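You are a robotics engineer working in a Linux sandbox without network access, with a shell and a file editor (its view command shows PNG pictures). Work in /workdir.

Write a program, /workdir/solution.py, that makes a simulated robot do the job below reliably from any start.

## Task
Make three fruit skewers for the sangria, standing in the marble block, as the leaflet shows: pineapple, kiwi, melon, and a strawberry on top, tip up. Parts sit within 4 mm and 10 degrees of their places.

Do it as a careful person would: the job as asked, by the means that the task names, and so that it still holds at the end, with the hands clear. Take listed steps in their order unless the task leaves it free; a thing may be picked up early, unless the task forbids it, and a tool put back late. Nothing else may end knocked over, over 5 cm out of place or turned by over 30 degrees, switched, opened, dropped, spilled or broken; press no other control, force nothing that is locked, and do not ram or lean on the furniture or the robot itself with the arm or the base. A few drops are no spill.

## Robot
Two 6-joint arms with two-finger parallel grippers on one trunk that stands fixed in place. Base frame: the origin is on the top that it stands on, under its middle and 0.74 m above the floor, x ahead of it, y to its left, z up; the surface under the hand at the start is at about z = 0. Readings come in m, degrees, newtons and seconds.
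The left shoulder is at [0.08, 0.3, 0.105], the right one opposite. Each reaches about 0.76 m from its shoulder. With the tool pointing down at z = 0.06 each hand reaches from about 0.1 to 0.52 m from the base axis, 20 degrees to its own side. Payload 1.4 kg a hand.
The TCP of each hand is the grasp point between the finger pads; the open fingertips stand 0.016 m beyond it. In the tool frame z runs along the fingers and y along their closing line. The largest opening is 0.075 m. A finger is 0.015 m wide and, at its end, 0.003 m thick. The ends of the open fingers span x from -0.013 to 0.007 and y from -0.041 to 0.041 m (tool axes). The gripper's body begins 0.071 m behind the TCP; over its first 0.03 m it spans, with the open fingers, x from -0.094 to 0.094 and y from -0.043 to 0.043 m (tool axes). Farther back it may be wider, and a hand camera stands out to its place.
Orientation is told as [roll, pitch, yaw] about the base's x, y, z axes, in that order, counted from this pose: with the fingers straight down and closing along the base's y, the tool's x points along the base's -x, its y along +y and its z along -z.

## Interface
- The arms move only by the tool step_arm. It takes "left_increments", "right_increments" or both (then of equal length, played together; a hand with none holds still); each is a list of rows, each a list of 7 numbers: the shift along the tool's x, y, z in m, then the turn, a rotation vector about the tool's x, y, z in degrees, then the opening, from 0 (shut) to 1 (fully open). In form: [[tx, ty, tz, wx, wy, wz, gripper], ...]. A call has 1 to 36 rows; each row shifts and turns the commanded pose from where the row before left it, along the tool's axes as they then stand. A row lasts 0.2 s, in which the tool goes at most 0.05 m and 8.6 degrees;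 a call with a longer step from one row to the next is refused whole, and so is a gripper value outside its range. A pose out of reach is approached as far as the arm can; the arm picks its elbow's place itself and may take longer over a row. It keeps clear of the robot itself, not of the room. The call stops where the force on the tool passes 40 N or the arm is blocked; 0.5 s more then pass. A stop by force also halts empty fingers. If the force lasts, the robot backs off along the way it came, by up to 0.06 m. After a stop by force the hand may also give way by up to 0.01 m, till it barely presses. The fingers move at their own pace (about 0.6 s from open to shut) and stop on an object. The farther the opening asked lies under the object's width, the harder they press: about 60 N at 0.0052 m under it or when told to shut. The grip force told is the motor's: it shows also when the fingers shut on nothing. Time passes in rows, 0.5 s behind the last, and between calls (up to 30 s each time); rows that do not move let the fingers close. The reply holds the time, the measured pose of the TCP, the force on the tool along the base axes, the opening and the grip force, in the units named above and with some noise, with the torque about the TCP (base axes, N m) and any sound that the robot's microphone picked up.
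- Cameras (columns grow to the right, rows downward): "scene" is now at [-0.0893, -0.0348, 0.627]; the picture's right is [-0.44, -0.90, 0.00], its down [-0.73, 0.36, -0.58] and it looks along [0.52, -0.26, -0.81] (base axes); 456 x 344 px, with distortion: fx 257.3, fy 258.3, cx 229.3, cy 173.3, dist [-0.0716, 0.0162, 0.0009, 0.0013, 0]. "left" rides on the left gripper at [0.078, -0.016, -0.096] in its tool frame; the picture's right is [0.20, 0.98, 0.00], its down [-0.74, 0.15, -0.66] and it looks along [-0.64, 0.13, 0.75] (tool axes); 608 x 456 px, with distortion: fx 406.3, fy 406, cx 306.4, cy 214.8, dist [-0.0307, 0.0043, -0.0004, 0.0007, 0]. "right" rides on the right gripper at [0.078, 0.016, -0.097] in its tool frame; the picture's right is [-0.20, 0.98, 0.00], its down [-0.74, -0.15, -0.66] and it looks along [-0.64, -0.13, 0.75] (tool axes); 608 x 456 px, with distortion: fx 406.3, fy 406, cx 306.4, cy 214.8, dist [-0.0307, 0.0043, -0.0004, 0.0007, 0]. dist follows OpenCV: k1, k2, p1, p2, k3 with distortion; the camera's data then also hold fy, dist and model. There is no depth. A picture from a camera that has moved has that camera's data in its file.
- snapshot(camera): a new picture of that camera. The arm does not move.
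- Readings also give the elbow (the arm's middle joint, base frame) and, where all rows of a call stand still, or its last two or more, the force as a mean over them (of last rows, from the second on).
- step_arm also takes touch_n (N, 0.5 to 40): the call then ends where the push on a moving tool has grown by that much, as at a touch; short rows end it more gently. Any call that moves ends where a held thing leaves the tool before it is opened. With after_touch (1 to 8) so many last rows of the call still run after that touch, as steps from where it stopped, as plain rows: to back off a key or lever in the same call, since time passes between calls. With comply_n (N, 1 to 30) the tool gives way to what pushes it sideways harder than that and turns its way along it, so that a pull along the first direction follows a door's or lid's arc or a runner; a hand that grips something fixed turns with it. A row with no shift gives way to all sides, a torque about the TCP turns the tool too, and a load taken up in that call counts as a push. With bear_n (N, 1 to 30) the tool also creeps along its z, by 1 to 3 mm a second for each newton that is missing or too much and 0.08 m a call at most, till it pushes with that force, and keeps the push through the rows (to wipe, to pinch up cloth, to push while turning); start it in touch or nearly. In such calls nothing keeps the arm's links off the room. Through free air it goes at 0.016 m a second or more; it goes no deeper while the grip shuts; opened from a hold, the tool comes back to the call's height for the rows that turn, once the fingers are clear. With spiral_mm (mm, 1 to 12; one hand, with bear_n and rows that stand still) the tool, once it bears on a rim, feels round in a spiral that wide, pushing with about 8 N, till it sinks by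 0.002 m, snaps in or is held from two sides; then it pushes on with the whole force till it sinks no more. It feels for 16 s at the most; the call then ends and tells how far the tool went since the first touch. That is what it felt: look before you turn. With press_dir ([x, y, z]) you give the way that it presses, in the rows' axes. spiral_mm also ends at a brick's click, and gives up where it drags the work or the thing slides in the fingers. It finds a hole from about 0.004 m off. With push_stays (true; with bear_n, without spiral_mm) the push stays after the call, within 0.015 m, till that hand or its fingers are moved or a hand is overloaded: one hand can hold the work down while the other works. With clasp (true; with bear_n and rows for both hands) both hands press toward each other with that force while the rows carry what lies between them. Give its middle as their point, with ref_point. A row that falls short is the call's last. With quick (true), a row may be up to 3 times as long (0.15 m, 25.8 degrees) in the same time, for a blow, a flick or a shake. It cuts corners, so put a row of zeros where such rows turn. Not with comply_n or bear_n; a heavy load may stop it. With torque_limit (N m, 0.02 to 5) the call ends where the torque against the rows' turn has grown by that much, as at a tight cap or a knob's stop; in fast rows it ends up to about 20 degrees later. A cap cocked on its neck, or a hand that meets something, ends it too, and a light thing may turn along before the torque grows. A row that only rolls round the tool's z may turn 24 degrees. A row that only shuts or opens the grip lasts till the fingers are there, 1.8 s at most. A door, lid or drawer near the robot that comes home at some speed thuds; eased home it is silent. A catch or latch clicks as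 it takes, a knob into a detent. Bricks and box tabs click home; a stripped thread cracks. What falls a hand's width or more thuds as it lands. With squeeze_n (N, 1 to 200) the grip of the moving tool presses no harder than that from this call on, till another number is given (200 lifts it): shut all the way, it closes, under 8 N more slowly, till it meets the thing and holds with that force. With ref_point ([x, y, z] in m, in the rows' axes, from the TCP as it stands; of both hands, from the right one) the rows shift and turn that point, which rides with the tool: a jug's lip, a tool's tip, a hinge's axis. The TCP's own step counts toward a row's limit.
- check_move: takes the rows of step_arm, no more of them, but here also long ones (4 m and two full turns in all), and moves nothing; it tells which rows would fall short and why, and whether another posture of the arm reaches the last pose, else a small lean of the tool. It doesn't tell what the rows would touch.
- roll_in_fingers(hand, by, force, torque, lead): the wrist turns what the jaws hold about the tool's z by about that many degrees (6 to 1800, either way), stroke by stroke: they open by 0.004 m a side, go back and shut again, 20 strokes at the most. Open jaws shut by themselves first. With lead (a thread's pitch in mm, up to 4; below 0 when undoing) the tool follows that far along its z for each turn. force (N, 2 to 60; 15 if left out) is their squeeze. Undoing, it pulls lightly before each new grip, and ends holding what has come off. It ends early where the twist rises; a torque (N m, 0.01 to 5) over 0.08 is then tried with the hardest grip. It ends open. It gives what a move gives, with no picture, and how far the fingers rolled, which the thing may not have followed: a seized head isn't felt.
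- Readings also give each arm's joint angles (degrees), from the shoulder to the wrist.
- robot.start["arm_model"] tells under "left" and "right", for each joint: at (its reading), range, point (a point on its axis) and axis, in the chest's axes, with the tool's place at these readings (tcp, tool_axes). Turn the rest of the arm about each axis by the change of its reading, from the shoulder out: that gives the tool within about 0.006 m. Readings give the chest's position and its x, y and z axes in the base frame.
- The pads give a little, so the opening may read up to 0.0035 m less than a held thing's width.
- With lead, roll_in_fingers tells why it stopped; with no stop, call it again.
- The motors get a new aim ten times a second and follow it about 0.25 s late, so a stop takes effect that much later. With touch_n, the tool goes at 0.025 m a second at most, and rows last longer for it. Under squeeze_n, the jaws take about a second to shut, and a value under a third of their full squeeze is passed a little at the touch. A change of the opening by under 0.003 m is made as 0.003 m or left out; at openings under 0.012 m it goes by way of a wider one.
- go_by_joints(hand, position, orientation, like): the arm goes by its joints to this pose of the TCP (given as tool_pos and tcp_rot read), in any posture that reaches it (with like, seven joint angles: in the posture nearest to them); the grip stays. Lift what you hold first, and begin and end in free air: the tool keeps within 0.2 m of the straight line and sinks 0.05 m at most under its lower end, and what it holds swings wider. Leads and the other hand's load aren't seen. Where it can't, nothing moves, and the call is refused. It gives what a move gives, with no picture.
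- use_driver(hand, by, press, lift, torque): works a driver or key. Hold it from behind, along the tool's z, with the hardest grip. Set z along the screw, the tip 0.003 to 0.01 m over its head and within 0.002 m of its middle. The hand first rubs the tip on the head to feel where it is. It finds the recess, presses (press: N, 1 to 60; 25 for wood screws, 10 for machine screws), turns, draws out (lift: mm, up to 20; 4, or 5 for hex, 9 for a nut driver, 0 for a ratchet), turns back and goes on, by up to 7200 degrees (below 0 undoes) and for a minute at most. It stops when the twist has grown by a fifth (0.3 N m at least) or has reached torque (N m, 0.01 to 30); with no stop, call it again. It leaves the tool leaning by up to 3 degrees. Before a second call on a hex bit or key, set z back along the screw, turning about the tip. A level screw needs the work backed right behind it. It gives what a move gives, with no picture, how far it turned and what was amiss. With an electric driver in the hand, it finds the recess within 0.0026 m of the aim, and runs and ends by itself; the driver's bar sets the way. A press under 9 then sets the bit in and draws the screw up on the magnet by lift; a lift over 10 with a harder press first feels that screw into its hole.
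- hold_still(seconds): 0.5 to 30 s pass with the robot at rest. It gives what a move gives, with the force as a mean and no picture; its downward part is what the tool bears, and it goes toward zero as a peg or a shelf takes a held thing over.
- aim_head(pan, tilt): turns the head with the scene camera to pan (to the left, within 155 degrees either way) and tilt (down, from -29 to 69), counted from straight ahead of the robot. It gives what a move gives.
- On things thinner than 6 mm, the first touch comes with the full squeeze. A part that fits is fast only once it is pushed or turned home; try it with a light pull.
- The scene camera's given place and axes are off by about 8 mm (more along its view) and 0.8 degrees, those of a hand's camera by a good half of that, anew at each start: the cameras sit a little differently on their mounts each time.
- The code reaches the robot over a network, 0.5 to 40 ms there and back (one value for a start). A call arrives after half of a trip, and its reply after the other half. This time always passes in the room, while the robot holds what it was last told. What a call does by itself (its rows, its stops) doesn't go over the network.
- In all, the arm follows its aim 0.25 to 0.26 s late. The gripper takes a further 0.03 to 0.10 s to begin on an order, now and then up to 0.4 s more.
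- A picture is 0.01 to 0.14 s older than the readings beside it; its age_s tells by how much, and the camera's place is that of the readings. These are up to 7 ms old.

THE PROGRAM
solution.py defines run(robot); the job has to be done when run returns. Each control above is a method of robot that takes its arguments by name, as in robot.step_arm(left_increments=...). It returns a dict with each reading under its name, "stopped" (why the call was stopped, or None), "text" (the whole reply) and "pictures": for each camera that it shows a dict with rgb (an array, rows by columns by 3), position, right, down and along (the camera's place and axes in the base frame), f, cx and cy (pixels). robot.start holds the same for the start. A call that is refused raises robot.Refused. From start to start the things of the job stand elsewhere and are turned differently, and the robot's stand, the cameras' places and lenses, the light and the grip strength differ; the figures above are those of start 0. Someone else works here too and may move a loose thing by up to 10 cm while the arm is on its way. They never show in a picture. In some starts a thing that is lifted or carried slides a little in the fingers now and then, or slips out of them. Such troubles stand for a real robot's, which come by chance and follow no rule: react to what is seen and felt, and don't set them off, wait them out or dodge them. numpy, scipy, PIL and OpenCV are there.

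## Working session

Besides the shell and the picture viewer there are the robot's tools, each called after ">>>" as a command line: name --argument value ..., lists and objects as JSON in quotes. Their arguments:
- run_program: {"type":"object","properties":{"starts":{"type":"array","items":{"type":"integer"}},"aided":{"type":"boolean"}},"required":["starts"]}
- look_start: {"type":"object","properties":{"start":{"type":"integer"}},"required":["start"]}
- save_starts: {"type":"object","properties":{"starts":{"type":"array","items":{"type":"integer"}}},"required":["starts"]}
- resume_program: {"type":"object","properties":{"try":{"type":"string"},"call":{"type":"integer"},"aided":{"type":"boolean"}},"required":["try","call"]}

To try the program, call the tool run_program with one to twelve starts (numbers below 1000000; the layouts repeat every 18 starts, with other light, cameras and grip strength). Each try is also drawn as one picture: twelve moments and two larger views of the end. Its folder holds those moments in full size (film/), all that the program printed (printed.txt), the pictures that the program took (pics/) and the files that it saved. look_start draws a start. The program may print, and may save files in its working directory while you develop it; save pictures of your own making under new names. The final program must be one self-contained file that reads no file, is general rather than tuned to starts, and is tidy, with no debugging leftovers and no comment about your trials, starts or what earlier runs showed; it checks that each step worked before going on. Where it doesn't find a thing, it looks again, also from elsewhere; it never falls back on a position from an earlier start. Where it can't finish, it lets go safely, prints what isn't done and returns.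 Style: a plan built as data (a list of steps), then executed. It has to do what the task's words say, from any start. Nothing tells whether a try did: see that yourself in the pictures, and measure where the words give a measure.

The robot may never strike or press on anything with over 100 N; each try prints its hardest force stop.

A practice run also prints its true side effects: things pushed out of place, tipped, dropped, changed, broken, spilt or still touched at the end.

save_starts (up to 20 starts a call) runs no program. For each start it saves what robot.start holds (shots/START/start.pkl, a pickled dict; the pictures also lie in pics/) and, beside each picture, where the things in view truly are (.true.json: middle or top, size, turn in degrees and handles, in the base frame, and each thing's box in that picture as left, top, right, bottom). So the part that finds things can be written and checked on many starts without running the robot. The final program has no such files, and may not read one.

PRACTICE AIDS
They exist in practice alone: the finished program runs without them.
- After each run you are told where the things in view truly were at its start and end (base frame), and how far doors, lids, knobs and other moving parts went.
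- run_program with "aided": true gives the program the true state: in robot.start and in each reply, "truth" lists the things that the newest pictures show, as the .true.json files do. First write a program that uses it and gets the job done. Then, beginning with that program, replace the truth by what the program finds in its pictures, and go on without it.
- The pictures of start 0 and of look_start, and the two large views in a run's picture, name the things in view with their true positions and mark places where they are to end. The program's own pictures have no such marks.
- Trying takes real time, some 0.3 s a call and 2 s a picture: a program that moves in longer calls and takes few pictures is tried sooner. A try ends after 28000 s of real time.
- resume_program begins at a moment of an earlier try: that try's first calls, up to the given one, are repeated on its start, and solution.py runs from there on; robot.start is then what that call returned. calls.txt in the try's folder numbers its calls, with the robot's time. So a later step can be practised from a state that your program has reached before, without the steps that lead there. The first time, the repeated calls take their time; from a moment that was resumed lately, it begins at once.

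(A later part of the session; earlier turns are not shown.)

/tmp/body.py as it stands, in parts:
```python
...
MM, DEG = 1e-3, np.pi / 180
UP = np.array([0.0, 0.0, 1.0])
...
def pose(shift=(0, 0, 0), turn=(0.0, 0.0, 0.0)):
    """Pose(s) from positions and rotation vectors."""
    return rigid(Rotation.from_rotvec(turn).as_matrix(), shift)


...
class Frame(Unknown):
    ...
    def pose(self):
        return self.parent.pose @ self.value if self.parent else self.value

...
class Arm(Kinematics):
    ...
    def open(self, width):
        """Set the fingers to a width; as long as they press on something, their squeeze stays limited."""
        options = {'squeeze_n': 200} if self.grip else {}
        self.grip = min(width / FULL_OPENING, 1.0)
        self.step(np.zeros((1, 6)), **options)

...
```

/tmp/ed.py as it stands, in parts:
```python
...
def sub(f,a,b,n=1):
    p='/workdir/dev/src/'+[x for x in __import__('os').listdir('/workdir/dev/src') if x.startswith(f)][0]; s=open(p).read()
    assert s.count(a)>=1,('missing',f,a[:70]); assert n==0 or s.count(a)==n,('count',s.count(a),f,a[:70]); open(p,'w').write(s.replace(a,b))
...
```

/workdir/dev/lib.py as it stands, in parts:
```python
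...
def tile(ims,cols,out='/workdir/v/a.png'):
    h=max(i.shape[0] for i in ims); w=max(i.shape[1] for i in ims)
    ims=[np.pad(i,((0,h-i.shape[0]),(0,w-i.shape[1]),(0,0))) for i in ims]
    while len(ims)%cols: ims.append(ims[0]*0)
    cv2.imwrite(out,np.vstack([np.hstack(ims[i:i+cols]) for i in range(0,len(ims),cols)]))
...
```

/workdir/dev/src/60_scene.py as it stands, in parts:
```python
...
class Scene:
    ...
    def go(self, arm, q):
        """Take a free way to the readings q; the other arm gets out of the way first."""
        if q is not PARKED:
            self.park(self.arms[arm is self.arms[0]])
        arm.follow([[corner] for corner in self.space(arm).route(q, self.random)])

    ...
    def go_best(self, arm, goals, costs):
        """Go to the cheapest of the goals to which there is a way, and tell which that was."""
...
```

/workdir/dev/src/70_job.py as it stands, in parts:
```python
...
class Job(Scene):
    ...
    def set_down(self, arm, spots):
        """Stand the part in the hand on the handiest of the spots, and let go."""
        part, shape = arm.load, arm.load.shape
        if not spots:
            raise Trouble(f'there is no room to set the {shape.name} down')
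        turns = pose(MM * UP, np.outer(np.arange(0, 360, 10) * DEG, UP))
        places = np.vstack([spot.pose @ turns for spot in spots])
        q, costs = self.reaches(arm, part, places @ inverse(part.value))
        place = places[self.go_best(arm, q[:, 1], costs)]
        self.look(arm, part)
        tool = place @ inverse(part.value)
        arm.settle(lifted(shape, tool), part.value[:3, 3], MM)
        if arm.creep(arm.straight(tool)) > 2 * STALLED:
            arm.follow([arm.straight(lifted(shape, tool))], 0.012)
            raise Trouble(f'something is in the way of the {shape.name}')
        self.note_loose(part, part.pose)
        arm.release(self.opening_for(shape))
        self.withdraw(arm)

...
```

```bash
cd /workdir && cat dev/ed.py dev/inject.py dev/inject2.py dev/build.sh dev/mall.sh; tail -c 200 dev/src/60_scene.py | cat -A | tail -6
```

```text
import sys
def sub(f,a,b,n=1):
    p='/workdir/dev/src/'+[x for x in __import__('os').listdir('/workdir/dev/src') if x.startswith(f)][0]; s=open(p).read()
    assert s.count(a)>=1,('missing',f,a[:70]); assert n==0 or s.count(a)==n,('count',s.count(a),f,a[:70]); open(p,'w').write(s.replace(a,b))
def between(f,a,z,b):
    p='/workdir/dev/src/'+[x for x in __import__('os').listdir('/workdir/dev/src') if x.startswith(f)][0]; s=open(p).read()
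    assert s.count(a)==1,('count',s.count(a),f,a[:70]); i=s.index(a); j=s.index(z,i+1) if z else len(s); open(p,'w').write(s[:i]+b+s[j:])


# practice only: let parts go at chosen moments
DROPS={('skewer',1):'start',('skewer',3):'engaged',('pineapple',1):'lifted',('kiwi',1):'engaged',('kiwi',3):'lifted',('melon',1):'lifted',('strawberry',1):'lifted',('strawberry',3):'engaged'}
COUNT={}; PEND=[None]
_hold=Arm.hold
def hold(self,thing,grasp):
    _hold(self,thing,grasp); n=COUNT[thing.shape.name]=COUNT.get(thing.shape.name,0)+1; PEND[0]=DROPS.get((thing.shape.name,n))
Arm.hold=hold
def drop(self):
    print('(test: letting go of the %s, %s)'%(self.load.shape.name,PEND[0])); PEND[0]=None
    self.robot.step_arm(**{self.side+'_increments':[[0,0,0,0,0,0,(self.opening+0.006)/0.075]]*3})
    self.step(np.zeros((3,6))); self.step(np.zeros((3,6)))
_f2=Arm.follow
def follow2(self,legs,stride=0.033):
    if self.load and PEND[0]=='start': drop(self)
    _f2(self,legs,stride)
    if self.load and (PEND[0]=='lifted' or PEND[0]=='engaged' and stride==0.004): drop(self)
Arm.follow=follow2


# practice only: leave the skewers leaning
_rel=Arm.release; WAYS=cycle([(1,0,0),(0,1,0),(-.7,-.7,0)])
def release(self,width):
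    if self.load.shape is STRAWBERRY:
        print('(test: leaning)'); self.follow([self.straight(pose(np.array(next(WAYS))*9*MM)@self.pose)],0.004)
    _rel(self,width)
Arm.release=release
cd /workdir; cat dev/src/*.py | sed 's/^            enough = least or/            self.trace(thing, fit, surprise, doubt)\n&/' > /tmp/body.py; grep -q 'self.trace(' /tmp/body.py || echo NO TRACE; cat /tmp/body.py dev/tail.py "$@" > solution.py; python3 -m py_compile solution.py
(timeout 550 python3 dev/mock.py 0 1 2 3 4 5 6 7 8 > /tmp/m0.txt 2>&1 &  timeout 550 python3 dev/mock.py 9 10 11 12 13 14 15 16 17 > /tmp/m1.txt 2>&1; wait); cat /tmp/m0.txt /tmp/m1.txt | grep -v 'All three' | uniq | cut -c1-250
hat has left the place where it was known."""$
        count = len(self.spare(fruit.shape)) + 1$
        self.explore(fruit.shape, on_plate(fruit.pose)[:3, 3])$
        self.gather(fruit.shape, count)$
$
$
```

```bash
cd /workdir && python3 - <<'E'
exec(open('/workdir/dev/ed.py').read())
sub('70','''        """Stand the part in the hand on the handiest of the spots, and let go."""''','''        """Stand the part in the hand on the handiest of the spots, or as little above it as can be, and let go."""''')
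sub('70','''        turns = pose(MM * UP, np.outer(np.arange(0, 360, 10) * DEG, UP))
        places = np.vstack([spot.pose @ turns for spot in spots])
''','''        gaps, yaws = np.reshape(np.meshgrid(np.array([1, 8, 15]) * MM, np.arange(0, 360, 10) * DEG), (2, -1))
        places = np.vstack([spot.pose @ pose(np.outer(gaps, UP), np.outer(yaws, UP)) for spot in spots])
''')
sub('70','''self.go_best(arm, q[:, 1], costs)]''','''self.go_best(arm, q[:, 1], costs + 2 * np.tile(gaps, len(spots)) / MM)]''')
p='/workdir/dev/src/60_scene.py'; s=open(p).read(); open(p,'w').write(s.rstrip('\n')+'\n')
E
bash dev/mall.sh | tail -22; bash dev/build.sh dev/inject.py
```

```text
0 calls 292 pics 106 rows 1907 46s Rsk13 Rsk18 Rsk13 Rpi24 Rpi24 Rpi30 Rki24 Rki30 Rki24 Rme24 Rme24 Rme30 Rst24 Rst24 Rst24
1 calls 295 pics 106 rows 2174 40s Rsk13 Rsk18 Rsk18 Rpi18 Rpi24 Rpi30 Rki24 Rki24 Rki30 Rme24 Rme24 Rme30 Rst24 Rst24 Rst30
2 calls 292 pics 106 rows 2075 45s Rsk13 Rsk18 Rsk13 Rpi12 Rpi24 Rpi30 Rki24 Rki24 Rki30 Rme24 Rme24 Rme30 Rst30 Rst24 Rst30
3 calls 311 pics 112 rows 2381 56s Lsk23 Rsk18 Rsk13 Rpi24 Rpi30 Rpi42 Rki24 Rki24 Lki30 Lme24 Lme24 Rme24 Rst30 Rst24 Rst30
4 calls 293 pics 106 rows 2215 54s Rsk13 Rsk18 Rsk18 Rpi18 Rpi30 Rpi30 Rki24 Rki24 Rki30 Rme24 Rme24 Rme30 Rst24 Rst24 Rst30
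5 calls 292 pics 106 rows 1979 57s Rsk13 Rsk13 Rsk13 Rpi24 Rpi30 Rpi30 Rki24 Rki30 Rki24 Rme24 Rme24 Rme24 Rst30 Rst24 Rst24
6 calls 296 pics 106 rows 2233 56s Rsk13 Rsk18 Rsk18 Rpi24 Rpi24 Rpi30 Rki24 Rki24 Rki30 Rme24 Rme30 Rme30 Rst24 Rst24 Rst30
7 calls 292 pics 106 rows 2030 56s Rsk13 Rsk18 Rsk18 Rpi24 Rpi30 Rpi30 Rki24 Rki30 Rki30 Rme24 Rme24 Rme30 Rst30 Rst24 Rst30
8 calls 292 pics 106 rows 2041 57s Rsk13 Rsk13 Rsk13 Rpi24 Rpi24 Rpi30 Rki24 Rki24 Rki30 Rme24 Rme30 Rme30 Rst24 Rst24 Rst30
9 calls 350 pics 115 rows 2798 54s Rsk23 Rsk23 Lsk23 Lpi36 Rpi30 Lpi18 Lki30 Rki24 Rki24 Lme30 Lme24 Rme-12 Rme24 Rst24 Lst24 Rst24
10 calls 291 pics 106 rows 2014 38s Rsk13 Rsk18 Rsk13 Rpi18 Rpi30 Rpi30 Rki24 Rki24 Rki30 Rme24 Rme24 Rme30 Rst30 Rst30 Rst30
11 calls 291 pics 106 rows 2053 45s Rsk13 Rsk23 Rsk13 Rpi24 Rpi24 Rpi30 Rki24 Rki24 Rki30 Rme24 Rme24 Rme30 Rst24 Rst24 Rst30
12 calls 306 pics 112 rows 2205 57s Rsk13 Rsk13 Rsk13 Rpi24 Rpi24 Rpi12 Rki24 Rki24 Lki24 Lme24 Lme24 Rme24 Rst24 Rst24 Rst30
13 calls 293 pics 106 rows 2074 52s Rsk13 Rsk13 Rsk13 Rpi24 Rpi24 Rpi30 Rki24 Rki30 Rki30 Rme24 Rme24 Rme30 Rst24 Rst24 Rst30
14 calls 293 pics 106 rows 2047 54s Lsk18 Lsk18 Lsk18 Lpi18 Lpi18 Lpi30 Lki24 Lki30 Lki30 Lme24 Lme30 Lme24 Lst24 Lst36 Lst42
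15 calls 295 pics 106 rows 2156 52s Rsk13 Rsk23 Rsk18 Rpi18 Rpi24 Rpi30 Rki24 Rki24 Rki30 Rme24 Rme24 Rme30 Rst24 Rst24 Rst30
16 calls 294 pics 106 rows 2203 58s Rsk13 Rsk18 Rsk18 Rpi24 Rpi24 Rpi30 Rki24 Rki24 Rki30 Rme24 Rme24 Rme30 Rst24 Rst24 Rst30
17 calls 292 pics 106 rows 2132 55s Rsk13 Rsk18 Rsk13 Rpi24 Rpi24 Rpi30 Rki24 Rki24 Rki30 Rme24 Rme24 Rme30 Rst30 Rst24 Rst30
```

>>> run_program --starts '[90,91,94,9]'

```text
start 90: the program ran to its end; ended at 893 s after 567 calls; force stops 0; side effects: none; picture: runs/036_start90/film.png
truly, at the start (base frame, m): marble skewer block middle [0.341, -0.313, 0.016], turned 100.0 degrees; skewer middle [0.448, -0.267, 0.086], turned -90.0 degrees; pineapple chunk middle [0.192, -0.02, 0.015], turned 92.0 degrees; kiwi round middle [0.349, -0.55, 0.013], turned 97.0 degrees; melon ball middle [0.329, -0.108, 0.017], turned 58.0 degrees; hulled strawberry middle [0.371, -0.623, 0.021], turned 63.0 degrees; skewer middle [0.448, -0.322, 0.086], turned -90.0 degrees; pineapple chunk middle [0.186, -0.096, 0.015], turned 24.0 degrees; kiwi round middle [0.418, -0.529, 0.013], turned 29.0 degrees; melon ball middle [0.264, -0.027, 0.017], turned -10.0 degrees; hulled strawberry middle [0.44, -0.602, 0.021], turned -5.0 degrees; skewer middle [0.448, -0.377, 0.086], turned -88.0 degrees; pineapple chunk middle [0.28, -0.571, 0.015], turned -22.0 degrees; kiwi round middle [0.336, -0.033, 0.013], turned -61.0 degrees; melon ball middle [0.302, -0.643, 0.017], turned -56.0 degrees; hulled strawberry middle [0.257, -0.102, 0.021], turned -95.0 degrees
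truly, at the end (base frame, m): marble skewer block middle [0.341, -0.313, 0.016], turned 100.0 degrees; pineapple chunk middle [0.341, -0.313, 0.067], turned 11.0 degrees; kiwi round middle [0.328, -0.24, 0.085], turned 165.0 degrees; melon ball middle [0.342, -0.314, 0.104], turned 30.0 degrees; hulled strawberry middle [0.341, -0.314, 0.132], turned 106.0 degrees; kiwi round middle [0.342, -0.314, 0.085], turned 48.0 degrees; melon ball middle [0.354, -0.387, 0.104], turned -88.0 degrees; hulled strawberry middle [0.354, -0.388, 0.132], turned 12.0 degrees; kiwi round middle [0.354, -0.387, 0.085], turned -120.0 degrees; melon ball middle [0.328, -0.239, 0.104], turned 22.0 degrees; hulled strawberry middle [0.328, -0.239, 0.132], turned -129.0 degrees
[43] (test: letting go of the skewer, start)
[103] (test: letting go of the skewer, engaged)
[131] (test: letting go of the pineapple, lifted)
[133] pineapple 1: the pineapple slipped out of the fingers
[245] (test: letting go of the kiwi, engaged)
[247] kiwi 1: the kiwi slipped out of the fingers
[293] (test: letting go of the kiwi, lifted)
[295] kiwi 3: the kiwi slipped out of the fingers
[343] (test: letting go of the melon, lifted)
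[345] melon 1: the melon slipped out of the fingers
[455] (test: letting go of the strawberry, lifted)
[457] strawberry 1: the strawberry slipped out of the fingers
[515] (test: letting go of the strawberry, engaged)
[517] strawberry 2: the strawberry slipped out of the fingers
[567] All three skewers are made.

start 91: the program ran to its end; ended at 909 s after 545 calls; force stops 0; side effects: none; picture: runs/036_start91/film.png
truly, at the start (base frame, m): marble skewer block middle [0.263, -0.355, 0.016], turned -26.0 degrees; skewer middle [0.438, -0.27, 0.086], turned -76.0 degrees; pineapple chunk middle [0.172, -0.051, 0.015], turned 103.0 degrees; kiwi round middle [0.302, -0.55, 0.013], turned 89.0 degrees; melon ball middle [0.324, -0.11, 0.017], turned 69.0 degrees; hulled strawberry middle [0.314, -0.625, 0.021], turned 55.0 degrees; skewer middle [0.451, -0.323, 0.086], turned -76.0 degrees; pineapple chunk middle [0.181, -0.126, 0.015], turned 35.0 degrees; kiwi round middle [0.373, -0.538, 0.013], turned 21.0 degrees; melon ball middle [0.244, -0.043, 0.017], turned 1.0 degrees; hulled strawberry middle [0.385, -0.613, 0.021], turned -13.0 degrees; skewer middle [0.464, -0.377, 0.086], turned -76.0 degrees; pineapple chunk middle [0.231, -0.562, 0.015], turned -30.0 degrees; kiwi round middle [0.315, -0.035, 0.013], turned -50.0 degrees; melon ball middle [0.243, -0.637, 0.017], turned -64.0 degrees; hulled strawberry middle [0.252, -0.118, 0.021], turned -84.0 degrees
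truly, at the end (base frame, m): marble skewer block middle [0.263, -0.355, 0.016], turned -26.0 degrees; kiwi round middle [0.197, -0.322, 0.085], turned 95.0 degrees; melon ball middle [0.33, -0.388, 0.104], turned 12.0 degrees; hulled strawberry middle [0.33, -0.389, 0.132], turned 43.0 degrees; kiwi round middle [0.33, -0.388, 0.085], turned 37.0 degrees; melon ball middle [0.264, -0.355, 0.104], turned -78.0 degrees; hulled strawberry middle [0.196, -0.322, 0.132], turned 11.0 degrees; pineapple chunk middle [0.197, -0.322, 0.067], turned -23.0 degrees; kiwi round middle [0.263, -0.355, 0.085], turned -60.0 degrees; melon ball middle [0.197, -0.322, 0.104], turned -57.0 degrees; hulled strawberry middle [0.265, -0.355, 0.132], turned -131.0 degrees
[42] (test: letting go of the skewer, start)
[98] (test: letting go of the skewer, engaged)
[121] (test: letting go of the pineapple, lifted)
[123] pineapple 1: the pineapple slipped out of the fingers
[237] (test: letting go of the kiwi, engaged)
[239] kiwi 1: the kiwi slipped out of the fingers
[284] (test: letting go of the kiwi, lifted)
[286] kiwi 3: the kiwi slipped out of the fingers
[332] (test: letting go of the melon, lifted)
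[334] melon 1: the melon slipped out of the fingers
[437] (test: letting go of the strawberry, lifted)
[439] strawberry 1: the strawberry slipped out of the fingers
[495] (test: letting go of the strawberry, engaged)
[497] strawberry 2: the strawberry slipped out of the fingers
[545] All three skewers are made.

start 94: the program ran to its end; ended at 917 s after 549 calls; force stops 0; side effects: none; picture: runs/036_start94/film.png
truly, at the start (base frame, m): marble skewer block middle [0.237, -0.28, 0.016], turned 163.0 degrees; skewer middle [0.448, -0.309, 0.086], turned -101.0 degrees; pineapple chunk middle [0.19, -0.039, 0.015], turned 111.0 degrees; kiwi round middle [0.261, -0.554, 0.013], turned 94.0 degrees; melon ball middle [0.349, -0.078, 0.017], turned 77.0 degrees; hulled strawberry middle [0.279, -0.627, 0.021], turned 60.0 degrees; skewer middle [0.438, -0.363, 0.086], turned -101.0 degrees; pineapple chunk middle [0.209, -0.113, 0.015], turned 43.0 degrees; kiwi round middle [0.331, -0.536, 0.013], turned 26.0 degrees; melon ball middle [0.26, -0.022, 0.017], turned 9.0 degrees; hulled strawberry middle [0.349, -0.61, 0.021], turned -8.0 degrees; skewer middle [0.427, -0.417, 0.086], turned -101.0 degrees; pineapple chunk middle [0.191, -0.571, 0.015], turned -25.0 degrees; kiwi round middle [0.33, -0.004, 0.013], turned -42.0 degrees; melon ball middle [0.209, -0.644, 0.017], turned -59.0 degrees; hulled strawberry middle [0.279, -0.095, 0.021], turned -76.0 degrees
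truly, at the end (base frame, m): marble skewer block middle [0.237, -0.28, 0.016], turned 163.0 degrees; kiwi round middle [0.237, -0.281, 0.085], turned 152.0 degrees; melon ball middle [0.165, -0.258, 0.104], turned 56.0 degrees; hulled strawberry middle [0.237, -0.281, 0.132], turned 122.0 degrees; kiwi round middle [0.308, -0.303, 0.085], turned 56.0 degrees; melon ball middle [0.237, -0.281, 0.104], turned -49.0 degrees; hulled strawberry middle [0.31, -0.302, 0.132], turned -47.0 degrees; kiwi round middle [0.165, -0.257, 0.085], turned -74.0 degrees; melon ball middle [0.308, -0.302, 0.104], turned 4.0 degrees; hulled strawberry middle [0.166, -0.259, 0.132], turned -94.0 degrees
[43] (test: letting go of the skewer, start)
[109] (test: letting go of the skewer, engaged)
[131] (test: letting go of the pineapple, lifted)
[133] pineapple 1: the pineapple slipped out of the fingers
[238] (test: letting go of the kiwi, engaged)
[240] kiwi 1: the kiwi slipped out of the fingers
[288] (test: letting go of the kiwi, lifted)
[290] kiwi 3: the kiwi slipped out of the fingers
[340] (test: letting go of the melon, lifted)
[342] melon 1: the melon slipped out of the fingers
[440] (test: letting go of the strawberry, lifted)
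[442] strawberry 1: the strawberry slipped out of the fingers
[495] (test: letting go of the strawberry, engaged)
[497] strawberry 2: the strawberry slipped out of the fingers
[549] All three skewers are made.

start 9: the program ran to its end; ended at 1113 s after 626 calls; force stops 0; side effects: none; picture: runs/036_start9/film.png
truly, at the start (base frame, m): marble skewer block middle [0.275, -0.04, 0.016], turned 174.0 degrees; skewer middle [0.463, 0.034, 0.086], turned -92.0 degrees; pineapple chunk middle [0.227, 0.254, 0.015], turned 127.0 degrees; kiwi round middle [0.241, -0.248, 0.013], turned 85.0 degrees; melon ball middle [0.39, 0.26, 0.017], turned 93.0 degrees; hulled strawberry middle [0.248, -0.324, 0.021], turned 51.0 degrees; skewer middle [0.46, -0.021, 0.086], turned -92.0 degrees; pineapple chunk middle [0.265, 0.188, 0.015], turned 59.0 degrees; kiwi round middle [0.313, -0.242, 0.013], turned 17.0 degrees; melon ball middle [0.29, 0.29, 0.017], turned 25.0 degrees; hulled strawberry middle [0.319, -0.318, 0.021], turned -17.0 degrees; skewer middle [0.458, -0.076, 0.086], turned -92.0 degrees; pineapple chunk middle [0.169, -0.255, 0.015], turned -34.0 degrees; kiwi round middle [0.352, 0.326, 0.013], turned -26.0 degrees; melon ball middle [0.176, -0.331, 0.017], turned -68.0 degrees; hulled strawberry middle [0.328, 0.224, 0.021], turned -60.0 degrees
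truly, at the end (base frame, m): marble skewer block middle [0.275, -0.04, 0.016], turned 174.0 degrees; skewer middle [0.2, -0.033, 0.09], turned -87.0 degrees; pineapple chunk middle [0.2, -0.032, 0.067], turned -8.0 degrees; kiwi round middle [0.201, -0.033, 0.085], turned 58.0 degrees; melon ball middle [0.275, -0.04, 0.104], turned 36.0 degrees; hulled strawberry middle [0.349, -0.047, 0.132], turned 33.0 degrees; skewer middle [0.275, -0.04, 0.09], turned -106.0 degrees; pineapple chunk middle [0.349, -0.046, 0.067], turned -4.0 degrees; kiwi round middle [0.275, -0.039, 0.085], turned 75.0 degrees; melon ball middle [0.348, -0.047, 0.104], turned 42.0 degrees; hulled strawberry middle [0.275, -0.04, 0.132], turned 60.0 degrees; skewer middle [0.349, -0.047, 0.09], turned -127.0 degrees; pineapple chunk middle [0.275, -0.04, 0.067], turned -8.0 degrees; kiwi round middle [0.349, -0.047, 0.085], turned -92.0 degrees; melon ball middle [0.199, -0.034, 0.104], turned 41.0 degrees; hulled strawberry middle [0.2, -0.032, 0.132], turned -111.0 degrees
[42] (test: letting go of the skewer, start)
[120] (test: letting go of the skewer, engaged)
[145] (test: letting go of the pineapple, lifted)
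[147] pineapple 1: the pineapple slipped out of the fingers
[283] (test: letting go of the kiwi, engaged)
[285] kiwi 1: the kiwi slipped out of the fingers
[333] (test: letting go of the kiwi, lifted)
[335] kiwi 3: the kiwi slipped out of the fingers
[381] (test: letting go of the melon, lifted)
[383] melon 1: the melon slipped out of the fingers
[513] (test: letting go of the strawberry, lifted)
[515] strawberry 1: the strawberry slipped out of the fingers
[571] (test: letting go of the strawberry, engaged)
[573] strawberry 2: the strawberry slipped out of the fingers
[626] All three skewers are made.
```

```bash
cd /workdir && cat dev/mrand.sh; cat dev/mrand.py | head -60; cat dev/mock.py | head -120
```

```text
cd /workdir; export OMP_NUM_THREADS=1 OPENBLAS_NUM_THREADS=1; m=$(( ($1+$2)/2 ))
(python3 dev/mrand.py $1 $m > /tmp/r0.txt 2>&1 &  python3 dev/mrand.py $m $2 > /tmp/r1.txt 2>&1; wait); cat /tmp/r0.txt /tmp/r1.txt | grep -v 'All three' | uniq -c | sed 's/^ *1 //' | awk '/ calls /{ if (t) print; t=0; n++; next} {print; t=1} END{print n" layouts"}' | cut -c1-220
# mock on randomly altered layouts: mrand.py FIRST LAST
import sys; A=sys.argv[1:]; __name__='x'
exec(open('/workdir/dev/mock.py').read())
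def altered(seed):
    g=np.random.default_rng(seed)
    while True:
        r=Mock(int(g.choice([0,1,2,3,5,6,7,8,9,10,11,12,13,17]))); T=[dict(t) for t in r.truth if t['name'] in NAMES and t['name']!='drying rack']
        blk=[t for t in T if NAMES[t['name']] is BLOCK][0]
        y=g.uniform(-.42,.25) if g.random()<.6 else blk['centre'][1]+g.uniform(-.04,.04); d=np.array([g.uniform(-.02,.025),y-blk['centre'][1],0])
        for t in T: t['centre']=np.array(t['centre'])+d; t['yaw']+=g.uniform(0,90)*(t['name']=='pineapple chunk')
        blk['centre']+=g.uniform(-.05,.05,3)*(1,1,0); blk['yaw']+=g.uniform(-25,25)
        B=tpose(blk); P=np.array([t['centre']*(1,1,0) for t in T if t is not blk]); bases=np.array([(.06,.3,0),(.06,-.3,0)])
        if BLOCK.solids[0].distance(carry(inverse(B),P+.01*UP)).min()<.05 or BLOCK.solids[0].distance(carry(inverse(B),bases+.01*UP)).min()<.06: continue
        if cdist(P,bases).min()<.115 or abs(P[:,1]).max()>.67: continue
        r.truth=T; return r,'block %s %.0f'%((blk['centre'][:2]/MM).round(),wrap(blk['yaw'],180))
if A:
  for n in (range(int(A[0]),int(A[1])) if len(A)==2 else map(int,A[0].split(','))):
    r,s=altered(n); t0=time.time(); NOTE.clear(); run(r); print(n,s,'calls',r.calls,'%.0fs'%(time.time()-t0),' '.join(NOTE),flush=True)
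exec(open('/workdir/dev/lib.py').read())
import json
class Mock:
    Refused=ValueError
    def __init__(s,n):
        s.start=pickle.load(open(f'/workdir/shots/{n}/start.pkl','rb')); T={}
        for f in glob.glob(f'/workdir/shots/{n}/pics/*.true.json'):
            for t in json.load(open(f))['things']: T[(t['name'],tuple(t['centre']))]=t
        s.truth=list(T.values()); s.calls=s.pics=s.rows=0
def mstep(self,rows,**k):
    r=self.robot; r.calls+=1; r.rows+=len(rows)
    self.opening=self.grip*FULL_OPENING or self.want-MM; self.squeeze=10
    self.hand.shape=hand_shape(round(self.opening/MM,1))
def msend(self,commands):
    self.anchored=True; self.robot.calls+=1+len(commands)//36; self.robot.rows+=len(commands)
def mturn(self,t): self.robot.calls+=1; self.passed(self.q+t)
Arm.anchor=lambda s:setattr(s,"anchored",True); Arm.step=mstep; Arm.send=msend; Arm.nudge=mturn; Arm.catch_up=lambda *a:0
def msurvey(self):
    for a in self.arms: self.park(a)
    if self.block: return
    T=self.robot.truth
    self.block=Thing(self.belief,BLOCK,tpose([t for t in T if NAMES.get(t['name']) is BLOCK][0]),ON_TABLE)
    c=np.array(sorted([t['centre'] for t in T if t['name']=='skewer'],key=lambda c:c[1]))
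    self.holder=Thing(self.belief,HOLDER,pose(c[1]*(1,1,0),heading(c[2]-c[0])*UP),ON_TABLE)
    self.all=[(NAMES[t['name']],tpose(t)) for t in T if NAMES.get(t['name']) in FRUITS] if 0 else [(NAMES[t['name']],tpose(t)) for t in T if any(NAMES.get(t['name']) is f for f in FRUITS)]
    for sh in FRUITS:   # hidden ones: put a stand-in on a free grid place of the nearest plate
        while sum(a is sh for a,_ in self.all)<3:
            P=np.array([p[:3,3] for _,p in self.all]); D=cdist(P,P); cand=[P[a]+P[b]-P[c] for a in range(len(P)) for b in range(len(P)) for c in range(len(P)) if max(D[a,c],D[b,c])<.09 and .09<D[a,b]<.12]
            cand=[c for c in cand if cdist([c],P).min()>.05]; self.all.append((sh,pose(cand[0])))
    self.hints=[(1,sh,p[:3,3]) for sh,p in self.all]; self.wall=max(t.pose[0,3] for t in self.things())+.03
def mlook(self,arm,*w):
    self.robot.pics+=1; self.picture=arm; d=arm.robot.start['pictures'][arm.side]; pic=Picture.__new__(Picture); pic.eye=arm.eye; pic.dist=np.array(d['dist']); pic.focal=np.array([d['f']]*2); pic.middle=np.array([d['cx'],d['cy']]); pic.size=np.array([608,456])
    others=[o for a in self.arms for o in(a.hand,a.load) if o]+self.things()
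    for t in w[:1]:
        o=pic.outline(t.shape,t.pose,pic.blockers(t.shape,t.pose,[x for x in others if x is not t]))
        if len(o.pixels)<30: print('   little seen',t.shape.name,len(o.pixels))
    return []
def mdisc(self,arm):
    for sh,p in self.all[:]:
        v=carry(inverse(arm.eye.pose),p[:3,3])
        if abs(v[0]/v[2])<.7 and abs(v[1]/v[2])<.5 and norm(v)<.45: self.loose.append(Thing(self.belief,sh,p,ON_PLATE)); self.all=[x for x in self.all if x[1] is not p]
    self.wall=max(t.pose[0,3] for t in self.things())+.03
Job.glance=lambda *a:0; Job.unsure=lambda *a:False; Job.survey=msurvey; Job.look=mlook; Job.discover=mdisc
_take=Job.take; _open=Arm.open; V='-v' in sys.argv; NOTE=[]
def mtake(self,arm,thing,tilt):
    arm.want=thing.shape.width; NOTE.append('%s%s%d'%(arm.side[0].upper(),thing.shape.name[:2],round(tilt/DEG))); _take(self,arm,thing,tilt)
def mopen(self,w):
    pass
    _open(self,w)
Job.take=mtake; Arm.open=mopen
if __name__=='__main__':
  for n in [int(a) for a in sys.argv[1:] if a.isdigit()]:
    r=Mock(n); t0=time.time(); NOTE.clear(); run(r); print(n,'calls',r.calls,'pics',r.pics,'rows',r.rows,'%.0fs'%(time.time()-t0),' '.join(NOTE),flush=True)
```

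```bash
cd /workdir && cp -r dev/src dev/src_v7 && cat dev/src/*.py > solution.py && cp solution.py dev/final_v7.py && python3 -m py_compile solution.py && wc -l solution.py && awk 'length>120' solution.py | wc -l && grep -nE "open\(|pickle|trace|TODO|DEBUG|start [0-9]|import os|import json" solution.py | grep -v "arm.open\|self.open\|def open\|np.trace"; timeout 560 bash dev/mrand.sh 300 316
```

```text
1820 solution.py
0
   little seen block 28
307 block [259.  28.] 24 calls 325 40s Lsk23 Lsk23 Rsk23 Rpi36 Rpi24 Lpi24 Lki24 Rki24 Rki24 Rme30 Lme24 Lme24 Lst24 Rst30 Rst30
16 layouts
```

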